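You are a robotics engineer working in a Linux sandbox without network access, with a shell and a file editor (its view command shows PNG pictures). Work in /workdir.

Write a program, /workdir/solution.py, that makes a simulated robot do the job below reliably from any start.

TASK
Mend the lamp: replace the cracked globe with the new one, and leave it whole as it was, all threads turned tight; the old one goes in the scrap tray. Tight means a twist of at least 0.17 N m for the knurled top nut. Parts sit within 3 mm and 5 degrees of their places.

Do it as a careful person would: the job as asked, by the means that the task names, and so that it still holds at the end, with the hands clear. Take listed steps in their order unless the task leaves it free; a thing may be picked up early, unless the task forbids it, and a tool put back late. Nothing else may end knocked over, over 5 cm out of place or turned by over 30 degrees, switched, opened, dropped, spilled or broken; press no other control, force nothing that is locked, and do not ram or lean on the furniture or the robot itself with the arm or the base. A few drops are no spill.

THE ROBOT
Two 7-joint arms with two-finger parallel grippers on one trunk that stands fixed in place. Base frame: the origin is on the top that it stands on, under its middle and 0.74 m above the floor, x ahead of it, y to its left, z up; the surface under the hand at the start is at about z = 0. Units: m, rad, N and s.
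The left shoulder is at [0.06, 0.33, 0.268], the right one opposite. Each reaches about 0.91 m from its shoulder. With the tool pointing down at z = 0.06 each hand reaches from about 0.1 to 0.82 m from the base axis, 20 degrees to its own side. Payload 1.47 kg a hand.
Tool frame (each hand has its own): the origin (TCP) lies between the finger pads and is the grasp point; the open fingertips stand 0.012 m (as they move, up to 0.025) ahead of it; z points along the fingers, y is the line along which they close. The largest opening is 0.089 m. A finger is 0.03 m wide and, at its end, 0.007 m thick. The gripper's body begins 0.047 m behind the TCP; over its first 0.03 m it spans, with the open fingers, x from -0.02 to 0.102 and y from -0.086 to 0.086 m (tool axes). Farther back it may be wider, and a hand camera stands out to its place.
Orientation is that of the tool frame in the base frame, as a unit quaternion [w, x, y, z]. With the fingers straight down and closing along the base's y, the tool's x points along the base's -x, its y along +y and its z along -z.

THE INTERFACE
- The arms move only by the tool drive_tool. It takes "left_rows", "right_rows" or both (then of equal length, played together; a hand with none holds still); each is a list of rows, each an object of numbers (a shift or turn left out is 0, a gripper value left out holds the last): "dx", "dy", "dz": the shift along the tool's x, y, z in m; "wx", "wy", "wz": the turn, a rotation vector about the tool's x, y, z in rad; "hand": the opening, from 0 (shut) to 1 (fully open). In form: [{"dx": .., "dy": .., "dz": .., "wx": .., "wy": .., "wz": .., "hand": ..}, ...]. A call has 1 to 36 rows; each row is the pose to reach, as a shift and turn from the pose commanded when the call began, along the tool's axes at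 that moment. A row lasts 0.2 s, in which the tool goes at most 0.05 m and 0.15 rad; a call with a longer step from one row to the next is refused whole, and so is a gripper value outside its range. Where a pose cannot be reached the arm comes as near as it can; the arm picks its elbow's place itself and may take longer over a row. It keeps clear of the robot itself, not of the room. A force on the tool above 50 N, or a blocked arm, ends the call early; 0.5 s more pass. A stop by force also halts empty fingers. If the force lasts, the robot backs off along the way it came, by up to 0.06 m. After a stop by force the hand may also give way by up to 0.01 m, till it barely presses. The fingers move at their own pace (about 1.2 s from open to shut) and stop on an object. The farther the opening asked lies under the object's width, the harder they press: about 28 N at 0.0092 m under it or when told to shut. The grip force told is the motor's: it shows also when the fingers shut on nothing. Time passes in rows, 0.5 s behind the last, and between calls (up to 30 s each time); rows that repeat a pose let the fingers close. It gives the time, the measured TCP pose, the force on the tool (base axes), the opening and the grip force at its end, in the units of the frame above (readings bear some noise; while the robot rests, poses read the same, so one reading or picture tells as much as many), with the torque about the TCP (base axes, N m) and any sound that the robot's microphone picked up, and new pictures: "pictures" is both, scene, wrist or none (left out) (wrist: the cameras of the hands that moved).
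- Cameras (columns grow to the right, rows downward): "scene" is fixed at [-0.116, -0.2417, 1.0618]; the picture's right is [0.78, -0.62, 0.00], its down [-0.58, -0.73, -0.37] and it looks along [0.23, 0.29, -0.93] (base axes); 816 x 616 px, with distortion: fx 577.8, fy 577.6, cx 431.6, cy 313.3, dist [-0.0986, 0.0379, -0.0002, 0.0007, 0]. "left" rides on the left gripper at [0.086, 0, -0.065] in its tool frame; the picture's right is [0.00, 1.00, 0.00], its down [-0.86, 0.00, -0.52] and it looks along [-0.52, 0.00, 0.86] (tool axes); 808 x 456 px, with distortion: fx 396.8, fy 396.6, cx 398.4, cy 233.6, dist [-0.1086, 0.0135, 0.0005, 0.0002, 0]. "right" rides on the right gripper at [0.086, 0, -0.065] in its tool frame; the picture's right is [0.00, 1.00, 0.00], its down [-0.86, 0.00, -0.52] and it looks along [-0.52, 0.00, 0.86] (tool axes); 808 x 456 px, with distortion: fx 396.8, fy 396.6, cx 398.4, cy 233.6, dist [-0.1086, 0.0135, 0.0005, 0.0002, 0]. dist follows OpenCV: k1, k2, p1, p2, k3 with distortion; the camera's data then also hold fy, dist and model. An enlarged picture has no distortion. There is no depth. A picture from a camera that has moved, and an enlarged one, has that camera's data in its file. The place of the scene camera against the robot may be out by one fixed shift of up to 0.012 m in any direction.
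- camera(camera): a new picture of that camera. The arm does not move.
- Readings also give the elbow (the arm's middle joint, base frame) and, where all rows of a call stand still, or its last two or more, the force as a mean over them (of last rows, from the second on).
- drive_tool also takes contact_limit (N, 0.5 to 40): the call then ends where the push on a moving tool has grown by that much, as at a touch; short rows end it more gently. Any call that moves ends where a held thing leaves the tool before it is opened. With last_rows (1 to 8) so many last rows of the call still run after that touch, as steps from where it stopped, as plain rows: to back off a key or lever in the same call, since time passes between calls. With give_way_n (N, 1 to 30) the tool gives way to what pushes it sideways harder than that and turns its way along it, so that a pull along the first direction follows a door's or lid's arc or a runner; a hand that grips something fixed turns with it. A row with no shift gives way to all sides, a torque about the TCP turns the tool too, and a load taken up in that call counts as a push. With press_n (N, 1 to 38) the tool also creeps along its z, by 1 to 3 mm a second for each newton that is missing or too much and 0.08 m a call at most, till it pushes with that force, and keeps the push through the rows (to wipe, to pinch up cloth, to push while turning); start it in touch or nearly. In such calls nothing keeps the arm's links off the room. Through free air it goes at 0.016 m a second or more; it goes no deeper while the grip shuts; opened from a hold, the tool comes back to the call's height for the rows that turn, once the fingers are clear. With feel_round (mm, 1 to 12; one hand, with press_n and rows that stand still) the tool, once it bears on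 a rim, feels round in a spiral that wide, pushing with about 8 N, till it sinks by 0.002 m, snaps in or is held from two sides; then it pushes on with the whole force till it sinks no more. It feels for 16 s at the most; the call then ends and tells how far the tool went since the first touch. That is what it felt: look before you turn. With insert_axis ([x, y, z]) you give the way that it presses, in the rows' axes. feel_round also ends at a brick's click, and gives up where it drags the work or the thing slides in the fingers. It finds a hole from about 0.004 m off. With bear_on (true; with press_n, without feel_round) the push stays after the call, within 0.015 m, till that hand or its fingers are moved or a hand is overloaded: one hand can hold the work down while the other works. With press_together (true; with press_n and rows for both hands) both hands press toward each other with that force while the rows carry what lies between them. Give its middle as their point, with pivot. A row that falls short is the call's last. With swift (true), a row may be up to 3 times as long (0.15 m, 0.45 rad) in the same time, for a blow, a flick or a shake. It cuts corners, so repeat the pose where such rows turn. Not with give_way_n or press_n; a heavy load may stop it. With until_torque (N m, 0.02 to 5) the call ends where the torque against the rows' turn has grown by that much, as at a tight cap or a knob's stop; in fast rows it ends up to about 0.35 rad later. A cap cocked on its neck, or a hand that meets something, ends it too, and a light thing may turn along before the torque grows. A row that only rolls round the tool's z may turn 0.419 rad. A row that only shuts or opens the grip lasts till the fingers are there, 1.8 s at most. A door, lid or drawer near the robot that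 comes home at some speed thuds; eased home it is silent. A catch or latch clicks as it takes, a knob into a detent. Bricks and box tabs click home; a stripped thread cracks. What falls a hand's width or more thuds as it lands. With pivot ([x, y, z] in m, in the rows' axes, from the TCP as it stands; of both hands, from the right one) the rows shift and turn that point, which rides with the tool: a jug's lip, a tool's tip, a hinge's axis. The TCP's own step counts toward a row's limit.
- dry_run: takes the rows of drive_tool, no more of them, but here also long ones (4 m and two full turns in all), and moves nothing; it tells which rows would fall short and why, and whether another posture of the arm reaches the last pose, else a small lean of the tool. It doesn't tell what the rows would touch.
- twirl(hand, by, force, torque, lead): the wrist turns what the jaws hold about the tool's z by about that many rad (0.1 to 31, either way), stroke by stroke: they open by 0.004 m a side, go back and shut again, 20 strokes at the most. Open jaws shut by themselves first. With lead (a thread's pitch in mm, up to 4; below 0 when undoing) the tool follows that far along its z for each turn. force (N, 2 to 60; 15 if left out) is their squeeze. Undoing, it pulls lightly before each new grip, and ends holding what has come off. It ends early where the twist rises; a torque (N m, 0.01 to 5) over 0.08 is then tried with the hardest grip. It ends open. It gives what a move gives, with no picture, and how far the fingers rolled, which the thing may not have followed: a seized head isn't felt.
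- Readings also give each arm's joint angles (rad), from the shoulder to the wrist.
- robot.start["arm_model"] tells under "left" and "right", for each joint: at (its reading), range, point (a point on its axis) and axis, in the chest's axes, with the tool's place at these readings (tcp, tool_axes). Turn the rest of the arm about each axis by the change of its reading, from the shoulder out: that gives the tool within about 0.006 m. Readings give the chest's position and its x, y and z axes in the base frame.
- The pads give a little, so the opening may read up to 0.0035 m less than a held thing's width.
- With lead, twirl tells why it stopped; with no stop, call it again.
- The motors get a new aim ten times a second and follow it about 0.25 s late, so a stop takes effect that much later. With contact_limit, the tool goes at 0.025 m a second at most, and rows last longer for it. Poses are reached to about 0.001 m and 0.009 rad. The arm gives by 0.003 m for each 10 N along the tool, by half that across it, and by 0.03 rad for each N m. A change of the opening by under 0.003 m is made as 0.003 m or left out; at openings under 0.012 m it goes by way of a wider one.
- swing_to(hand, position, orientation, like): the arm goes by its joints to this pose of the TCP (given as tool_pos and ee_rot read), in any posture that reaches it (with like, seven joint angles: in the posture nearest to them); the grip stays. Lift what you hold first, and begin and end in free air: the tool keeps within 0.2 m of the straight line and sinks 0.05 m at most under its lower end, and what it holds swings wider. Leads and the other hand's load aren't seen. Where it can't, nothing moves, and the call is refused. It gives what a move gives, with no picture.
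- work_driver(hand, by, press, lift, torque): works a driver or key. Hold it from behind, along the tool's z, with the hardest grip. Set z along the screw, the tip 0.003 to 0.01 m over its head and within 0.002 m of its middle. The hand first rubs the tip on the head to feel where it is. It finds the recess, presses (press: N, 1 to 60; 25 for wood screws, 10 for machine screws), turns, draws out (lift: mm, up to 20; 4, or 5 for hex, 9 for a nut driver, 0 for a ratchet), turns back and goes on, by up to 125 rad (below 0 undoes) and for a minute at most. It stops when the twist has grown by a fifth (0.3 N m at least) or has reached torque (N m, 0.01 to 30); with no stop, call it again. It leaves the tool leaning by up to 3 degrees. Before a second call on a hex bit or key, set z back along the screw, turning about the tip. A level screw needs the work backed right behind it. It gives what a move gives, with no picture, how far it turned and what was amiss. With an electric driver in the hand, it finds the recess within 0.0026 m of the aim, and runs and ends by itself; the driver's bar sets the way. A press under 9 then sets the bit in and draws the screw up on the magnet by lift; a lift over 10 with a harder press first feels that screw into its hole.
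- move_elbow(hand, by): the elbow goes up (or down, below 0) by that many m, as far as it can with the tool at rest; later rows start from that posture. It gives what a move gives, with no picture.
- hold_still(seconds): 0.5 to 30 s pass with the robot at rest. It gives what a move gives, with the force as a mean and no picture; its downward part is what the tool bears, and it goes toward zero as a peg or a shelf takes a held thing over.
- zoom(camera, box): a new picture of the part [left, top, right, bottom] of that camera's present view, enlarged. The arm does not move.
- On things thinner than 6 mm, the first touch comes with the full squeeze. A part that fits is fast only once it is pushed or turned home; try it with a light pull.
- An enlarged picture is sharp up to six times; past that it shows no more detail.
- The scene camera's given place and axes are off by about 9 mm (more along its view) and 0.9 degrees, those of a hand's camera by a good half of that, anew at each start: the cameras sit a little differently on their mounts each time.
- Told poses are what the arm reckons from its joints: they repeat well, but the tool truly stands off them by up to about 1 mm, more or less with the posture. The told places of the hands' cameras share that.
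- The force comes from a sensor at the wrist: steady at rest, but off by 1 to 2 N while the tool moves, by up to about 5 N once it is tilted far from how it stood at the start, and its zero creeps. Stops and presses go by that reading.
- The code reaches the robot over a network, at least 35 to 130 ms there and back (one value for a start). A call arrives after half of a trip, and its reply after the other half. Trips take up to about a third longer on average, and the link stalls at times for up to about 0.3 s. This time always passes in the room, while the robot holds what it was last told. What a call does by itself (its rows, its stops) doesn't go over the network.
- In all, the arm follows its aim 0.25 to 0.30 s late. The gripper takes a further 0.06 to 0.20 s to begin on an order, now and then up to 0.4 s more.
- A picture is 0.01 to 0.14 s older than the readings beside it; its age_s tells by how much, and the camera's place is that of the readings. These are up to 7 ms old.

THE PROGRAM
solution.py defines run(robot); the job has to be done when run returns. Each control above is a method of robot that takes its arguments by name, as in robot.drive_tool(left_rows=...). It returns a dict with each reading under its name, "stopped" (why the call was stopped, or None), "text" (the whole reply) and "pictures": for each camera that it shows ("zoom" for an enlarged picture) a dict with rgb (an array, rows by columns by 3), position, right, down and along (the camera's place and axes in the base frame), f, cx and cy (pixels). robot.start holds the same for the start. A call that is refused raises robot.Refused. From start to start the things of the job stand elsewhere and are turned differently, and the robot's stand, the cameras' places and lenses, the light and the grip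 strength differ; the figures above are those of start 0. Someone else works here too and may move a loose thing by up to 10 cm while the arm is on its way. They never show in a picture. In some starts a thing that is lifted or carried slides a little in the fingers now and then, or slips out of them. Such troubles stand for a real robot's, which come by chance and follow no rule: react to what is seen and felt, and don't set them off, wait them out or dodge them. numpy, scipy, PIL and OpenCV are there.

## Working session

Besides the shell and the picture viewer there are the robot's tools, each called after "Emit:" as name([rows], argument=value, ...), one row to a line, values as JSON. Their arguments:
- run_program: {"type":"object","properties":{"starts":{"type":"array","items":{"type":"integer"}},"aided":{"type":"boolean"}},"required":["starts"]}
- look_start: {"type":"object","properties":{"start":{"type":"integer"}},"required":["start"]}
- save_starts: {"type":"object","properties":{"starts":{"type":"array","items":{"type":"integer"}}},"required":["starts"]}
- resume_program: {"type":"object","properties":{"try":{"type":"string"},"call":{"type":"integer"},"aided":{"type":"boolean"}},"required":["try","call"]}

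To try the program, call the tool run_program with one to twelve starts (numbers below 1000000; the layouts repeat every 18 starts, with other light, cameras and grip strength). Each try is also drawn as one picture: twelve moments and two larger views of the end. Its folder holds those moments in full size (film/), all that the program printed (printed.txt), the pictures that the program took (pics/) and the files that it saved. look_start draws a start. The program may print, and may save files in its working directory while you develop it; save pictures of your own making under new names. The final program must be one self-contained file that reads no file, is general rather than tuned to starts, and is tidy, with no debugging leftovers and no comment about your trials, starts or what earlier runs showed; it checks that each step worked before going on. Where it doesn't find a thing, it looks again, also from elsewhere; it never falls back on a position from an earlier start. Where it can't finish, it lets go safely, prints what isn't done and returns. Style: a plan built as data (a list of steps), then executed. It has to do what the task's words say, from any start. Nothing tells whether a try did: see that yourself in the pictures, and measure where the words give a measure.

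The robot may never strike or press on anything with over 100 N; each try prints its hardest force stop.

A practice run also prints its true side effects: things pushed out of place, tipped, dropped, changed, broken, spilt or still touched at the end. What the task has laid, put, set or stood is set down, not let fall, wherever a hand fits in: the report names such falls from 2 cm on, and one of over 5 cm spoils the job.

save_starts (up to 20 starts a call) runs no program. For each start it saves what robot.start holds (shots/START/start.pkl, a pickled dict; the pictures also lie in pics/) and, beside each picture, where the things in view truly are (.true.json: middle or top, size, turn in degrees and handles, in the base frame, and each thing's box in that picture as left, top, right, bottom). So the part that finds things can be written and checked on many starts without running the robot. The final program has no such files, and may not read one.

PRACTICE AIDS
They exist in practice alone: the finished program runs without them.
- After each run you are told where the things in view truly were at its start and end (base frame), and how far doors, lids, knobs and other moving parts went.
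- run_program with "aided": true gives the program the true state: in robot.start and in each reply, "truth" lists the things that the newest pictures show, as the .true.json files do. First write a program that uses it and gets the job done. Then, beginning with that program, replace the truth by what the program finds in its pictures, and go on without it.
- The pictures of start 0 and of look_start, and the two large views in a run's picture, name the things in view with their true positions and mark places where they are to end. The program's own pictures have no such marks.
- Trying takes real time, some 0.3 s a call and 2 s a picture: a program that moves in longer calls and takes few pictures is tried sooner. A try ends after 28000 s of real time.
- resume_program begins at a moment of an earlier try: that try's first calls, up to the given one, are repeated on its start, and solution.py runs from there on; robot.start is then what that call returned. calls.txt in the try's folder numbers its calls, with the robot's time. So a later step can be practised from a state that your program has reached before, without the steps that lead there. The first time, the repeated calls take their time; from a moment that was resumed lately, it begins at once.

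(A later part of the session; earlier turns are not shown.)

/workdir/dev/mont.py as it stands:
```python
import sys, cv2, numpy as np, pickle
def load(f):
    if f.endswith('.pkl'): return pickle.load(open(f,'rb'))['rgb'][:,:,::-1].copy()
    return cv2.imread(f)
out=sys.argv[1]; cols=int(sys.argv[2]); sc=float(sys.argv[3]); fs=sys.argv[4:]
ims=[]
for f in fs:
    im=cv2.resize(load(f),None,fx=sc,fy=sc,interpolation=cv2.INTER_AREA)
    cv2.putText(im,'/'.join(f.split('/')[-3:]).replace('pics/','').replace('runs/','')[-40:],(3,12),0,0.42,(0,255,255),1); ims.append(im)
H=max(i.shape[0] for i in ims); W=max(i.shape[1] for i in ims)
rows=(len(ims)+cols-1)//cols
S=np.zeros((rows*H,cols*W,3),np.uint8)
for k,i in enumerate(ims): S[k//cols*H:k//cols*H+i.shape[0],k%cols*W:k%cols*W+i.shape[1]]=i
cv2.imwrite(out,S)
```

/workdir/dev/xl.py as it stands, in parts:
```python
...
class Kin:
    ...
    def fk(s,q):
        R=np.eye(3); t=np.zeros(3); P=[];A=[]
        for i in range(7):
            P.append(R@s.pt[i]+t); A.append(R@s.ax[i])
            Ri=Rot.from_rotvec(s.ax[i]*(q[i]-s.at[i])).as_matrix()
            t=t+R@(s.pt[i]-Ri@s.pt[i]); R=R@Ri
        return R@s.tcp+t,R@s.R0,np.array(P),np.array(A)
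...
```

View /workdir/dev/m.png

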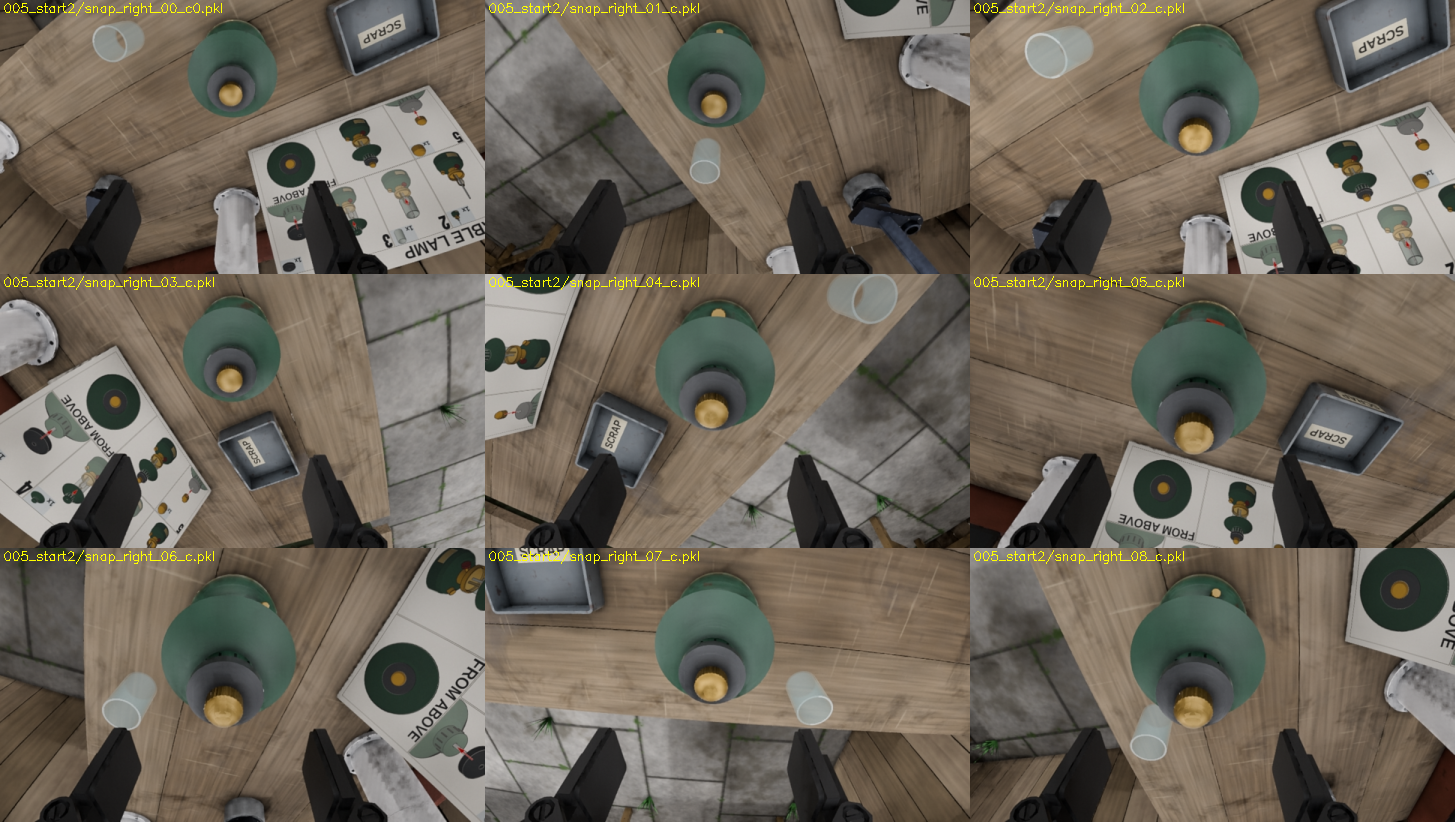

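View /workdir/dev/m2.png

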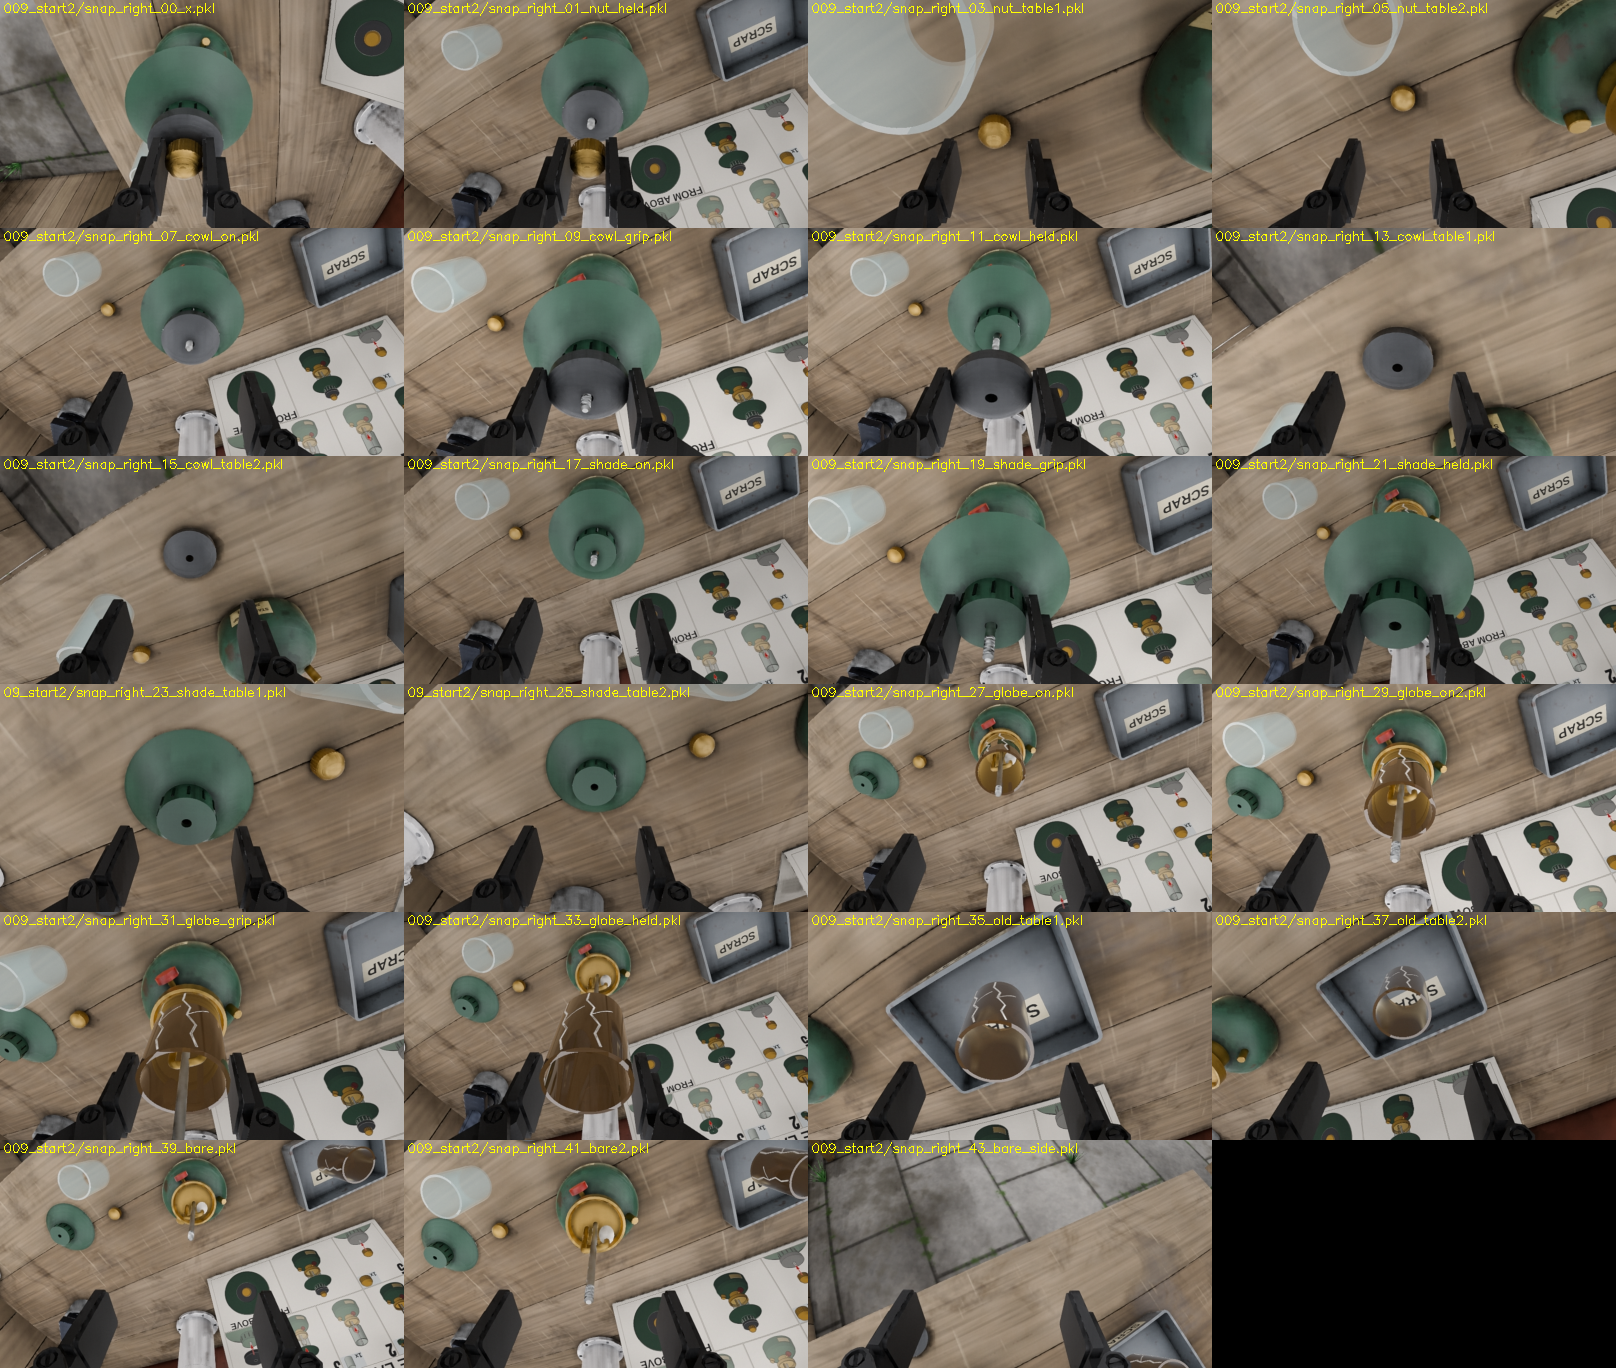

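```bash
cd /workdir; ls shots/0 shots/0/pics; python3 dev/mont.py dev/m.png 3 0.66 $(for i in 0 1 2 3 4 5 6 7 8; do ls shots/$i/pics/*scene.png; done); python3 dev/mont.py dev/m2.png 3 0.66 $(for i in 9 10 11 12 13 14 15 16 17; do ls shots/$i/pics/*scene.png; done); cat shots/0/pics/*scene.true.json
```

```text
shots/0:
pics
start.pkl

shots/0/pics:
000_left.json
000_left.png
000_left.true.json
000_right.json
000_right.png
000_right.true.json
000_scene.json
000_scene.png
000_scene.true.json
{"time_s": 0.0, "things": [{"name": "new globe", "centre": [0.056, -0.193, 0.04], "size": [0.058, 0.058, 0.08], "yaw": -172.0, "tilt": 0, "foot_top_z": [0.0, 0.08], "box": [483, 432, 522, 473]}, {"name": "lamp shade", "centre": [0.13, -0.05, 0.179], "size": [0.118, 0.118, 0.043], "yaw": -90.0, "tilt": 0, "foot_top_z": [0.157, 0.2], "box": [450, 312, 521, 380]}, {"name": "vent cowl", "centre": [0.13, -0.05, 0.207], "size": [0.054, 0.051, 0.014], "yaw": -90.0, "tilt": 0, "foot_top_z": [0.2, 0.214], "box": [470, 318, 505, 353]}, {"name": "knurled top nut", "centre": [0.13, -0.05, 0.224], "size": [0.025, 0.025, 0.019], "yaw": -90.0, "tilt": 0, "foot_top_z": [0.214, 0.233], "box": [480, 323, 497, 340]}, {"name": "scrap tray", "top": [0.231, 0.236, 0.004], "size": [0.16, 0.12], "yaw": -117.0}, {"name": "lamp leaflet", "centre": [0.466, 0.205, 0.133], "size": [0.42, 0.193, 0.265], "yaw": -90.0, "tilt": 0, "foot_top_z": [0.0, 0.265], "box": [424, 22, 650, 281]}]}
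```

View /workdir/dev/m.png

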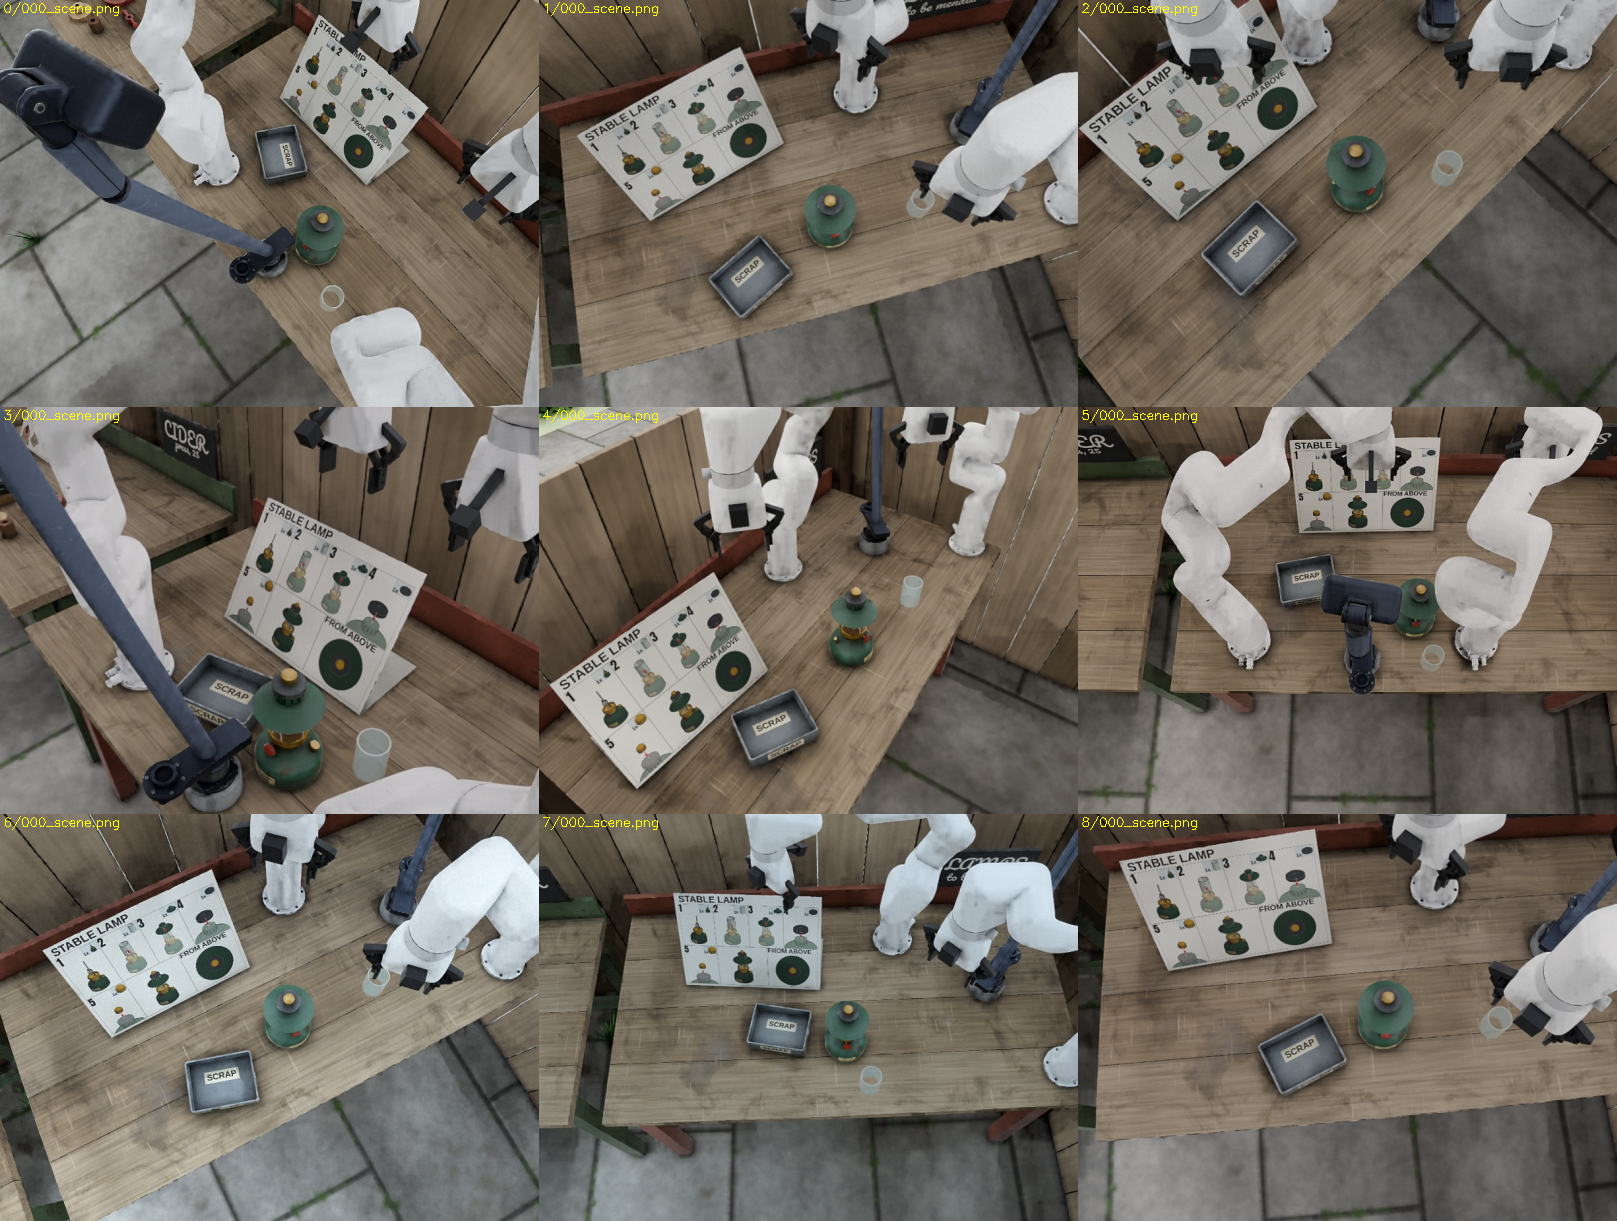

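View /workdir/dev/m2.png

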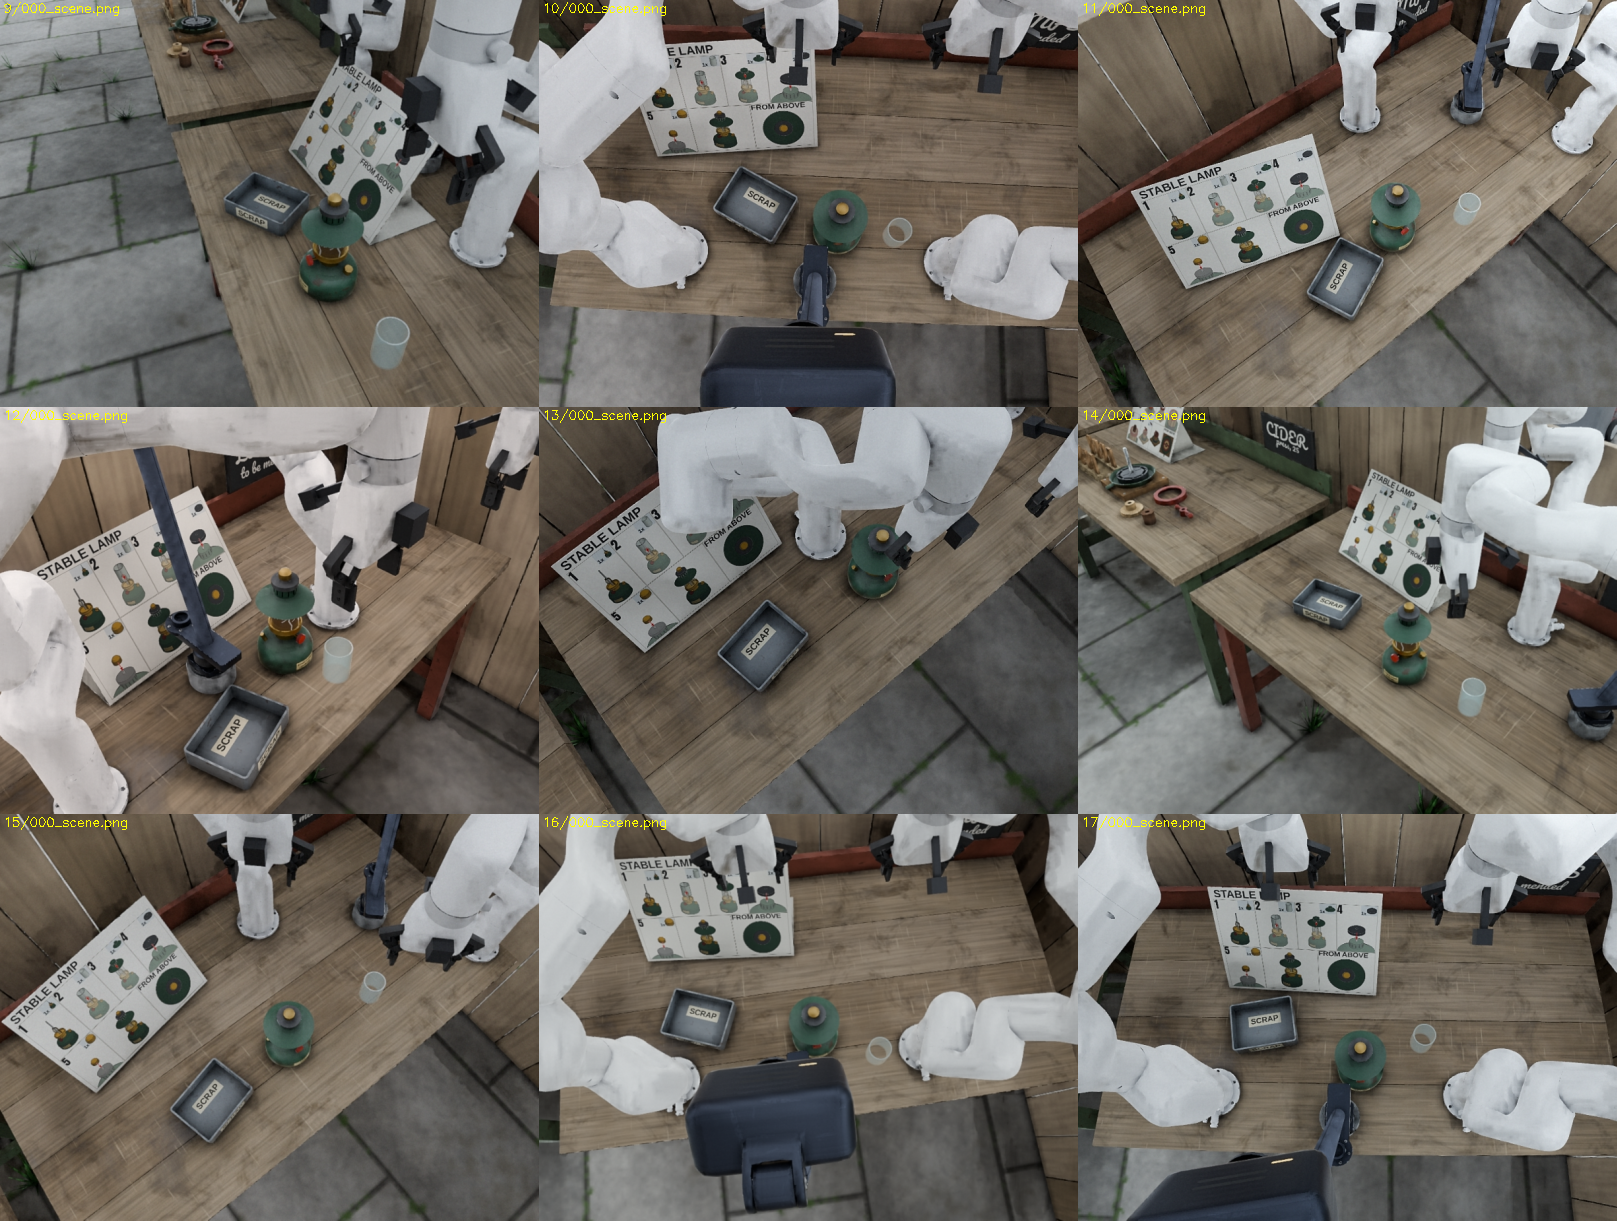

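Emit:
save_starts(starts=[18,19,20,21,22,23,24,25,26,27,28,29,30,31,32,33,34,35])

```text
shots/18: start.pkl, pics/000_scene.true.json, pics/000_right.true.json, pics/000_left.true.json
shots/19: start.pkl, pics/000_scene.true.json, pics/000_right.true.json, pics/000_left.true.json
shots/20: start.pkl, pics/000_scene.true.json, pics/000_right.true.json, pics/000_left.true.json
shots/21: start.pkl, pics/000_scene.true.json, pics/000_right.true.json, pics/000_left.true.json
shots/22: start.pkl, pics/000_scene.true.json, pics/000_right.true.json, pics/000_left.true.json
shots/23: start.pkl, pics/000_scene.true.json, pics/000_right.true.json, pics/000_left.true.json
shots/24: start.pkl, pics/000_scene.true.json, pics/000_right.true.json, pics/000_left.true.json
shots/25: start.pkl, pics/000_scene.true.json, pics/000_right.true.json, pics/000_left.true.json
shots/26: start.pkl, pics/000_scene.true.json, pics/000_right.true.json, pics/000_left.true.json
shots/27: start.pkl, pics/000_scene.true.json, pics/000_right.true.json, pics/000_left.true.json
shots/28: start.pkl, pics/000_scene.true.json, pics/000_right.true.json, pics/000_left.true.json
shots/29: start.pkl, pics/000_scene.true.json, pics/000_right.true.json, pics/000_left.true.json
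shots/30: start.pkl, pics/000_scene.true.json, pics/000_right.true.json, pics/000_left.true.json
shots/31: start.pkl, pics/000_scene.true.json, pics/000_right.true.json, pics/000_left.true.json
shots/32: start.pkl, pics/000_scene.true.json, pics/000_right.true.json, pics/000_left.true.json
shots/33: start.pkl, pics/000_scene.true.json, pics/000_right.true.json, pics/000_left.true.json
shots/34: start.pkl, pics/000_scene.true.json, pics/000_right.true.json, pics/000_left.true.json
shots/35: start.pkl, pics/000_scene.true.json, pics/000_right.true.json, pics/000_left.true.json
```

```bash
cd /workdir; cat > dev/summ2.py <<'E'
import pickle,json,glob,numpy as np,sys
for s in sorted(int(x.split('/')[1]) for x in glob.glob('shots/*')):
    st=pickle.load(open(f'shots/{s}/start.pkl','rb'))
    T={}
    for f in glob.glob(f'shots/{s}/pics/*.true.json'):
        for t in json.load(open(f))['things']: T[t['name']]=t
    g=lambda n:(np.round((T[n].get('centre') or T[n].get('top'))[:2],3).tolist(),T[n]['yaw']) if n in T else None
    p=st['pictures']['scene']
    print(s,s%18,'lamp',g('lamp shade'),'globe',g('new globe'),'tray',g('scrap tray'),'leaf',g('lamp leaflet'),'cam',np.round(p['position'],2),round(p['f']),'L',st['left_tool_pos'],'R',st['right_tool_pos'], st['chest position'])
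E
python3 dev/summ2.py | sort -k2,2n -k1,1n
```

```text
0 0 lamp ([0.13, -0.05], -90.0) globe ([0.056, -0.193], -172.0) tray ([0.231, 0.236], -117.0) leaf ([0.466, 0.205], -90.0) cam [-0.12 -0.24  1.06] 578 L [0.3797, 0.0944, 0.4656] R [0.3008, -0.2511, 0.4672] [0.0001, -0.0001, 0.2679]
18 0 lamp ([0.13, -0.05], -90.0) globe ([0.056, -0.193], -172.0) tray ([0.231, 0.236], -117.0) leaf ([0.466, 0.205], -90.0) cam [-0.11 -0.14  1.09] 574 L [0.3187, 0.0318, 0.4037] R [0.3191, -0.2266, 0.4488] [0.0001, -0.0001, 0.268]
1 1 lamp ([0.438, -0.198], 135.0) globe ([0.28, -0.021], 173.0) tray ([0.656, -0.302], 162.0) leaf None cam [ 0.68 -0.07  1.11] 648 L [0.3915, 0.0091, 0.4174] R [0.281, -0.2721, 0.478] [-0.0, -0.0001, 0.268]
19 1 lamp ([0.438, -0.198], 135.0) globe ([0.28, -0.021], 173.0) tray ([0.656, -0.302], 162.0) leaf ([0.44, -0.611], 152.0) cam [ 0.83 -0.09  1.07] 673 L [0.3912, -0.017, 0.4207] R [0.3334, -0.3215, 0.393] [-0.0, -0.0001, 0.2679]
2 2 lamp ([0.438, -0.198], 135.0) globe ([0.407, 0.001], 32.0) tray ([0.587, -0.428], 137.0) leaf ([0.31, -0.516], 133.0) cam [ 0.77 -0.18  1.07] 734 L [0.3916, 0.0121, 0.4132] R [0.3744, -0.3962, 0.3906] [0.0, 0.0001, 0.2677]
20 2 lamp ([0.438, -0.198], 135.0) globe ([0.407, 0.001], 32.0) tray ([0.587, -0.428], 137.0) leaf ([0.31, -0.516], 133.0) cam [ 0.72 -0.01  1.06] 656 L [0.3201, -0.003, 0.4623] R [0.2853, -0.2682, 0.442] [-0.0001, -0.0, 0.2681]
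3 3 lamp ([0.13, -0.05], -90.0) globe ([0.225, -0.158], 179.0) tray ([0.138, 0.143], -70.0) leaf ([0.394, 0.146], -89.0) cam [-0.25 -0.45  0.79] 775 L [0.3194, 0.0202, 0.4701] R [0.3267, -0.2164, 0.4347] [-0.0, 0.0001, 0.2679]
21 3 lamp ([0.13, -0.05], -90.0) globe ([0.225, -0.158], 179.0) tray ([0.138, 0.143], -70.0) leaf ([0.394, 0.146], -89.0) cam [-0.13 -0.35  0.89] 714 L [0.4624, 0.0208, 0.3822] R [0.3024, -0.2493, 0.4732] [-0.0001, 0.0001, 0.2679]
4 4 lamp ([0.438, -0.198], 135.0) globe ([0.287, 0.029], 143.0) tray ([0.642, -0.438], 106.0) leaf ([0.521, -0.655], 129.0) cam [ 1.18 -0.44  0.96] 663 L [0.318, -0.0302, 0.4917] R [0.4486, -0.4462, 0.4101] [-0.0001, 0.0001, 0.2678]
22 4 lamp ([0.438, -0.198], 135.0) globe ([0.287, 0.029], 143.0) tray ([0.642, -0.438], 106.0) leaf ([0.521, -0.655], 129.0) cam [ 0.8  -0.03  1.15] 720 L [0.3911, -0.0218, 0.3936] R [0.3791, -0.4228, 0.3893] [0.0001, -0.0, 0.2682]
5 5 lamp ([0.13, -0.15], -90.0) globe ([-0.003, -0.195], -37.0) tray ([0.242, 0.165], -79.0) leaf ([0.511, -0.009], -89.0) cam [-0.37 -0.01  1.42] 775 L [0.319, -0.0214, 0.4541] R [0.3733, -0.4123, 0.4089] [0.0001, -0.0002, 0.268]
23 5 lamp ([0.13, -0.15], -90.0) globe ([-0.003, -0.195], -37.0) tray ([0.242, 0.165], -79.0) leaf ([0.511, -0.009], -89.0) cam [-0.13 -0.07  1.14] 632 L [0.3153, -0.0588, 0.3985] R [0.2927, -0.4491, 0.4397] [-0.0, 0.0001, 0.268]
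6 6 lamp ([0.438, -0.198], 135.0) globe ([0.258, -0.01], 177.0) tray ([0.633, -0.312], 119.0) leaf None cam [ 0.75 -0.11  1.11] 649 L [0.3917, 0.0015, 0.3868] R [0.2973, -0.2551, 0.4783] [0.0001, -0.0001, 0.2678]
24 6 lamp ([0.438, -0.198], 135.0) globe ([0.258, -0.01], 177.0) tray ([0.633, -0.312], 119.0) leaf ([0.393, -0.564], 137.0) cam [ 0.71 -0.11  1.11] 693 L [0.3901, -0.0287, 0.4036] R [0.4246, -0.5011, 0.4542] [0.0001, 0.0, 0.2679]
7 7 lamp ([0.438, -0.198], 135.0) globe ([0.49, -0.061], -92.0) tray ([0.543, -0.365], 123.0) leaf ([0.421, -0.597], 130.0) cam [0.9  0.15 1.4 ] 775 L [0.3193, -0.0275, 0.4802] R [0.3962, -0.4857, 0.4044] [-0.0002, -0.0, 0.2678]
25 7 lamp ([0.438, -0.198], 135.0) globe ([0.49, -0.061], -92.0) tray ([0.543, -0.365], 123.0) leaf ([0.421, -0.597], 130.0) cam [ 0.73 -0.09  1.14] 614 L [0.3204, -0.0015, 0.4697] R [0.381, -0.4114, 0.4478] [-0.0, 0.0, 0.268]
8 8 lamp ([0.438, -0.198], 135.0) globe ([0.271, 0.008], -117.0) tray ([0.618, -0.294], 158.0) leaf None cam [ 0.69 -0.06  1.15] 737 L [0.3919, 0.0132, 0.4486] R [0.2794, -0.2752, 0.4241] [-0.0, -0.0, 0.2681]
26 8 lamp ([0.438, -0.198], 135.0) globe ([0.271, 0.008], -117.0) tray ([0.618, -0.294], 158.0) leaf None cam [ 0.69 -0.06  1.15] 722 L [0.3191, -0.0268, 0.4849] R [0.2778, -0.2763, 0.4543] [-0.0001, -0.0001, 0.268]
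9 9 lamp ([0.42, 0.3], 90.0) globe ([0.391, 0.502], 16.0) tray ([0.47, 0.04], 128.0) leaf ([0.218, 0.022], 96.0) cam [0.71 0.87 0.76] 703 L [0.3966, 0.5094, 0.4303] R [0.3164, 0.0518, 0.3893] [0.0, -0.0002, 0.268]
27 9 lamp ([0.42, 0.3], 90.0) globe ([0.391, 0.502], 16.0) tray ([0.47, 0.04], 128.0) leaf ([0.218, 0.022], 96.0) cam [0.73 0.3  1.07] 775 L [0.4104, 0.4715, 0.4424] R [0.3842, 0.0769, 0.3625] [-0.0001, 0.0001, 0.2681]
10 10 lamp ([0.13, -0.05], -90.0) globe ([0.122, -0.193], 177.0) tray ([0.182, 0.153], -117.0) leaf ([0.423, 0.227], -84.0) cam [-0.1  -0.    1.08] 667 L [0.3188, 0.0303, 0.4729] R [0.3194, -0.2271, 0.4775] [0.0001, -0.0, 0.2681]
28 10 lamp ([0.13, -0.05], -90.0) globe ([0.122, -0.193], 177.0) tray ([0.182, 0.153], -117.0) leaf ([0.423, 0.227], -84.0) cam [-0.14 -0.1   1.06] 624 L [0.3885, 0.0511, 0.4362] R [0.3409, -0.3129, 0.4006] [-0.0002, 0.0, 0.268]
11 11 lamp ([0.438, -0.198], 135.0) globe ([0.37, -0.006], 31.0) tray ([0.589, -0.302], 159.0) leaf None cam [ 0.92 -0.22  1.08] 653 L [0.3201, 0.0098, 0.474] R [0.2674, -0.2851, 0.478] [0.0001, 0.0001, 0.2681]
29 11 lamp ([0.438, -0.198], 135.0) globe ([0.37, -0.006], 31.0) tray ([0.589, -0.302], 159.0) leaf ([0.481, -0.566], 118.0) cam [0.7  0.7  1.04] 775 L [0.3905, 0.0236, 0.4368] R [0.3938, -0.4644, 0.4784] [-0.0002, 0.0001, 0.2681]
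12 12 lamp ([0.07, 0.15], 90.0) globe ([0.187, 0.182], 122.0) tray ([0.157, -0.071], 107.0) leaf None cam [ 0.58 -0.39  0.78] 738 L [0.337, 0.4134, 0.3941] R [0.3188, 0.0329, 0.407] [0.0, -0.0001, 0.2681]
30 12 lamp ([0.07, 0.15], 90.0) globe ([0.187, 0.182], 122.0) tray ([0.157, -0.071], 107.0) leaf None cam [0.37 0.32 1.1 ] 775 L [0.3769, 0.5335, 0.3933] R [0.3194, 0.0199, 0.4628] [0.0, -0.0, 0.2681]
13 13 lamp ([0.22, -0.3], 90.0) globe ([0.203, -0.129], 165.0) tray ([0.195, -0.609], 100.0) leaf None cam [ 0.48 -0.64  1.08] 713 L [0.3853, -0.0698, 0.3622] R [0.3199, -0.3344, 0.4148] [0.0, 0.0001, 0.2679]
31 13 lamp ([0.22, -0.3], 90.0) globe ([0.203, -0.129], 165.0) tray ([0.195, -0.609], 100.0) leaf None cam [ 0.94 -1.17  0.96] 775 L [0.3162, -0.0521, 0.4118] R [0.3369, -0.3661, 0.4008] [0.0, -0.0001, 0.2681]
14 14 lamp ([0.438, -0.198], 135.0) globe ([0.287, -0.064], 159.0) tray ([0.646, -0.448], 150.0) leaf None cam [0.58 0.7  1.04] 775 L [0.3915, -0.0038, 0.4249] R [0.2591, -0.2932, 0.4621] [0.0001, 0.0, 0.2679]
32 14 lamp ([0.438, -0.198], 135.0) globe ([0.287, -0.064], 159.0) tray ([0.646, -0.448], 150.0) leaf ([0.406, -0.637], 130.0) cam [0.55 0.47 0.76] 771 L [0.3184, -0.0372, 0.4613] R [0.3395, -0.4147, 0.424] [-0.0, -0.0, 0.2679]
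15 15 lamp ([0.438, -0.198], 135.0) globe ([0.263, 0.012], 42.0) tray ([0.609, -0.369], 149.0) leaf None cam [ 0.78 -0.18  1.09] 648 L [0.3908, 0.0257, 0.4292] R [0.2896, -0.2649, 0.4888] [-0.0001, -0.0, 0.2678]
33 15 lamp ([0.438, -0.198], 135.0) globe ([0.263, 0.012], 42.0) tray ([0.609, -0.369], 149.0) leaf None cam [ 0.61 -0.13  1.13] 658 L [0.3192, 0.025, 0.3949] R [0.2779, -0.276, 0.4824] [0.0, 0.0, 0.2679]
16 16 lamp ([0.13, -0.05], -90.0) globe ([0.058, -0.205], 71.0) tray ([0.216, 0.253], -111.0) leaf ([0.489, 0.176], -96.0) cam [-0.14 -0.04  1.1 ] 638 L [0.3184, 0.0332, 0.4683] R [0.2968, -0.2549, 0.4682] [0.0, 0.0001, 0.2679]
34 16 lamp ([0.13, -0.05], -90.0) globe ([0.058, -0.205], 71.0) tray ([0.216, 0.253], -111.0) leaf ([0.489, 0.176], -96.0) cam [-0.13 -0.09  1.11] 634 L [0.3182, 0.0351, 0.4699] R [0.3618, -0.2883, 0.3914] [-0.0001, -0.0001, 0.268]
17 17 lamp ([0.13, -0.05], -90.0) globe ([0.205, -0.212], 126.0) tray ([0.244, 0.215], -79.0) leaf ([0.446, 0.115], -93.0) cam [-0.08 -0.05  1.06] 603 L [0.3819, 0.0887, 0.4586] R [0.3162, -0.2325, 0.4459] [-0.0002, 0.0001, 0.268]
35 17 lamp ([0.13, -0.05], -90.0) globe ([0.205, -0.212], 126.0) tray ([0.244, 0.215], -79.0) leaf ([0.446, 0.115], -93.0) cam [-0.16 -0.06  1.05] 713 L [0.3181, 0.0392, 0.396] R [0.3308, -0.2097, 0.4452] [-0.0001, -0.0002, 0.2679]
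```

```bash
cd /workdir; cat runs/009_start2/calls.txt | head -20; cat runs/005_start2/calls.txt | head; python3 - <<'E'
import pickle,numpy as np
st=pickle.load(open('shots/2/start.pkl','rb'))
print(st.keys())
for s in ('left','right'):
    print(s); 
    for k,v in st['arm_model'][s].items(): print(' ',k,np.round(np.array(v),4).tolist() if not isinstance(v,str) else v)
print({k:v for k,v in st['arm_model'].items() if k not in('left','right')})
print(st['text'])
E
python3 dev/mont.py dev/m.png 3 0.66 $(for i in 18 21 22 23 27 29 30 31 32; do ls shots/$i/pics/*scene.png; done)
```

```text
1 3.8 s swing_to
2 3.8 s camera
3 6.9 s drive_tool
4 7.0 s camera
5 10.0 s drive_tool
6 10.1 s camera
7 13.1 s drive_tool
8 13.2 s camera
9 15.4 s drive_tool
10 15.5 s camera
11 18.8 s drive_tool
12 18.9 s camera
13 21.9 s drive_tool
14 22.0 s camera
15 25.2 s drive_tool
16 25.3 s camera
17 27.9 s drive_tool
18 28.0 s camera
19 29.7 s drive_tool
20 31.3 s drive_tool
1 3.8 s swing_to
2 3.8 s camera
3 6.9 s drive_tool
4 7.0 s camera
5 10.0 s drive_tool
6 10.1 s camera
7 13.1 s drive_tool
8 13.2 s camera
9 15.4 s drive_tool
10 15.5 s camera
dict_keys(['stopped', 'text', 'time', 'left_tool_pos', 'left_ee_rot', 'left_ft_force', 'left_ft_torque', 'left_grip_width', 'left_gripper_force', 'left_joint angles', 'left_elbow', 'right_tool_pos', 'right_ee_rot', 'right_ft_force', 'right_ft_torque', 'right_grip_width', 'right_gripper_force', 'right_joint angles', 'right_elbow', 'chest position', 'chest axes', 'pictures', 'arm_model'])
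left
  at [0.5957, -0.0232, 0.1655, 1.5343, 0.0038, 1.6291, -2.3791]
  range [[-3.0543, 3.0543], [-2.0246, 2.0595], [-3.0543, 3.0543], [-0.0524, 3.159], [-3.0543, 3.0543], [-1.6581, 3.1067], [-3.0543, 3.0543]]
  point [[0.06, 0.33, 0.0], [0.06, 0.33, 0.0], [0.0544, 0.3338, 0.293], [0.0924, 0.2976, 0.2942], [0.3363, 0.0647, 0.3919], [0.3363, 0.0647, 0.3919], [0.3914, 0.0122, 0.295]]
  axis [[0.0, 0.0, -1.0], [0.5611, 0.8277, 0.0], [0.0192, -0.013, -0.9997], [0.6897, 0.7241, 0.0038], [-0.7226, 0.6887, -0.0594], [0.6899, 0.7239, 0.0], [-0.0009, 0.0008, 1.0]]Traceback (most recent call last):
    return bound(*args, **kwds)
numpy._core._exceptions._UFuncOutputCastingError: Cannot cast ufunc 'multiply' output from dtype('float64') to dtype('bool') with casting rule 'same_kind'

During handling of the above exception, another exception occurred:

Traceback (most recent call last):
  File "<stdin>", line 6, in <module>
numpy._core._exceptions._UFuncOutputCastingError: Cannot cast ufunc 'multiply' output from dtype('float64') to dtype('bool') with casting rule 'same_kind'
```

View /workdir/dev/m.png

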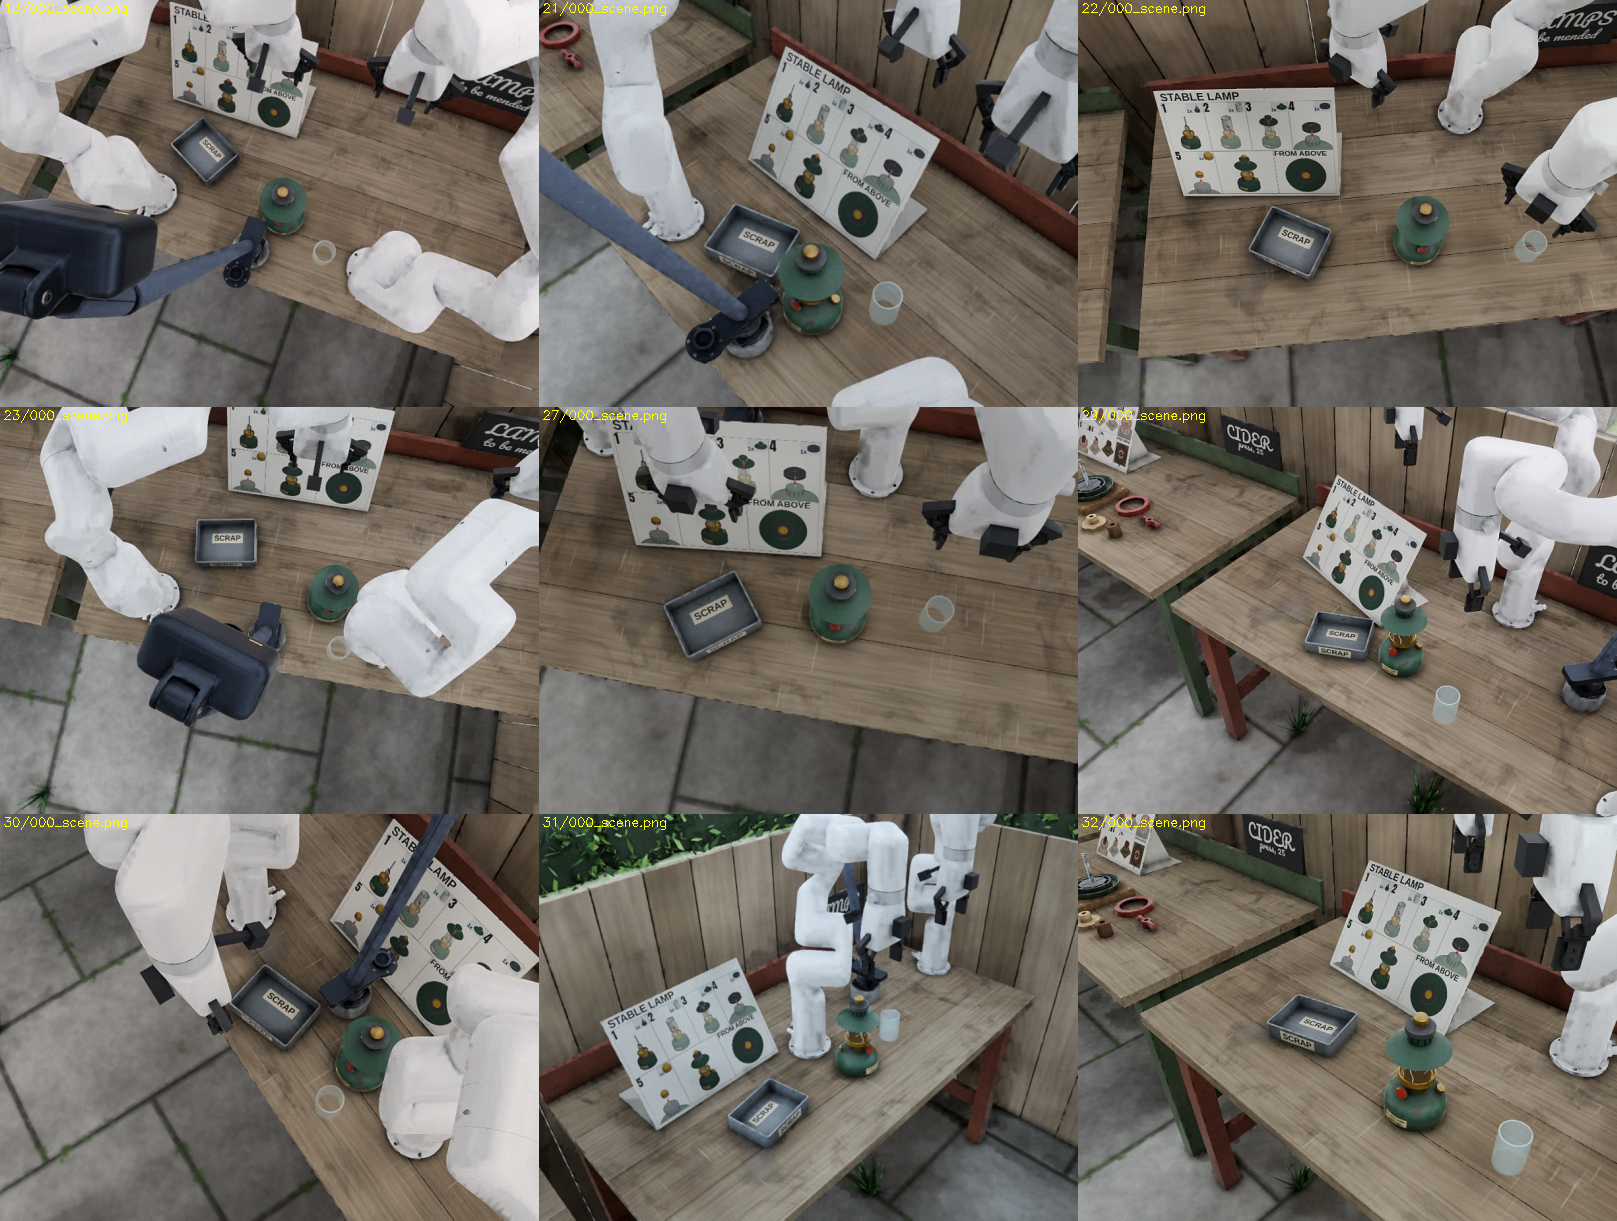

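```bash
cd /workdir; cat > dev/k2.py <<'E'
import pickle,numpy as np,sys
sys.path.insert(0,'dev')
from xl import *
np.set_printoptions(precision=4,suppress=True,linewidth=150)
for s in (2,5,12):
  st=pickle.load(open(f'shots/{s}/start.pkl','rb'))
  for side in ('left','right'):
    k=Kin(st,side); p,R,P,A=k.fk(np.zeros(7))
    print(s,side,'tcp',p,'R',R.ravel()); 
    if s==2: print(P);print(A); print({a:b for a,b in st['arm_model'][side].items() if a not in('at','point','axis')})
print(st['text'])
E
python3 dev/k2.py
```

```text
2 left tcp [-0.041  0.33   1.15 ] R [-1.      0.0002 -0.0001 -0.0002 -1.      0.     -0.0001  0.      1.    ]
[[ 0.0599  0.3301  0.2677]
 [ 0.0599  0.3301  0.2677]
 [ 0.06    0.3301  0.5608]
 [ 0.1125  0.3301  0.5608]
 [ 0.0349  0.3301  0.9032]
 [ 0.0349  0.3301  0.9032]
 [-0.0411  0.33    1.0002]]
[[ 0.      0.     -1.    ]
 [-0.0001  1.      0.    ]
 [-0.      0.     -1.    ]
 [-0.0002  1.     -0.    ]
 [ 0.0001  0.0001 -1.    ]
 [-0.0003  1.      0.    ]
 [ 0.0001 -0.     -1.    ]]
{'range': [[-3.05433, 3.05433], [-2.02458, 2.05949], [-3.05433, 3.05433], [-0.05236, 3.15905], [-3.05433, 3.05433], [-1.65806, 3.10669], [-3.05433, 3.05433]], 'slides': [False, False, False, False, False, False, False], 'tcp': [0.3916, 0.0121, 0.1452], 'tool_axes': [[-1.0, -0.0012, -0.0009], [-0.0012, 1.0, -0.0008], [0.0009, -0.0008, -1.0]]}
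2 right tcp [-0.041  -0.3298  1.1501] R [-1.      0.0002  0.     -0.0002 -1.     -0.      0.     -0.      1.    ]
[[ 0.0601 -0.3299  0.2677]
 [ 0.0601 -0.3299  0.2677]
 [ 0.0601 -0.3298  0.5607]
 [ 0.1125 -0.3298  0.5608]
 [ 0.0351 -0.3299  0.9033]
 [ 0.0351 -0.3299  0.9033]
 [-0.041  -0.3299  1.0003]]
[[ 0.      0.      1.    ]
 [-0.0003  1.      0.    ]
 [-0.0001 -0.      1.    ]
 [-0.0002  1.      0.0001]
 [ 0.     -0.0001  1.    ]
 [-0.0002  1.      0.0001]
 [ 0.     -0.      1.    ]]
{'range': [[-3.05433, 3.05433], [-2.02458, 2.05949], [-3.05433, 3.05433], [-0.05236, 3.15905], [-3.05433, 3.05433], [-1.65806, 3.10669], [-3.05433, 3.05433]], 'slides': [False, False, False, False, False, False, False], 'tcp': [0.3744, -0.3964, 0.1226], 'tool_axes': [[-1.0, -0.0006, 0.0006], [-0.0006, 1.0, 0.0003], [-0.0006, 0.0003, -1.0]]}
5 left tcp [-0.041   0.3299  1.1503] R [-1.     -0.     -0.0001  0.     -1.     -0.0001 -0.0001 -0.0001  1.    ]
5 right tcp [-0.0407 -0.33    1.1503] R [-1.      0.      0.0001 -0.     -1.      0.0002  0.0001  0.0002  1.    ]
12 left tcp [-0.041   0.3299  1.1504] R [-1.     -0.0002 -0.0001  0.0001 -1.      0.     -0.0001  0.      1.    ]
12 right tcp [-0.0411 -0.3302  1.1503] R [-1.     -0.0001 -0.      0.0001 -1.      0.     -0.      0.      1.    ]
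time: 0.0
left_tool_pos: [0.337, 0.4134, 0.3941]
left_ee_rot: [0.001, 0.0, 1.0, 0.001]
left_ft_force: [0.0, 0.0, 0.0]
left_ft_torque: [0.0, 0.0, 0.0]
left_grip_width: 0.0887
left_gripper_force: 0.0
left_joint angles: [-0.695, -0.634, 0.253, 2.101, 0.148, 1.656, 2.665]
left_elbow: [-0.0331, 0.235, 0.534]
right_tool_pos: [0.3188, 0.0329, 0.407]
right_ee_rot: [0.0, 0.0, 1.0, 0.0]
right_ft_force: [0.0, 0.0, 0.0]
right_ft_torque: [0.0, 0.0, 0.0]
right_grip_width: 0.0887
right_gripper_force: 0.0
right_joint angles: [0.859, -0.075, 0.087, 1.609, 0.007, 1.607, -2.196]
right_elbow: [0.0758, -0.304, 0.5642]
chest position: [0.0, -0.0001, 0.2681]
chest axes: [[1.0, 0.0, 0.0], [0.0, 1.0, 0.0], [0.0, 0.0, 1.0]]
```

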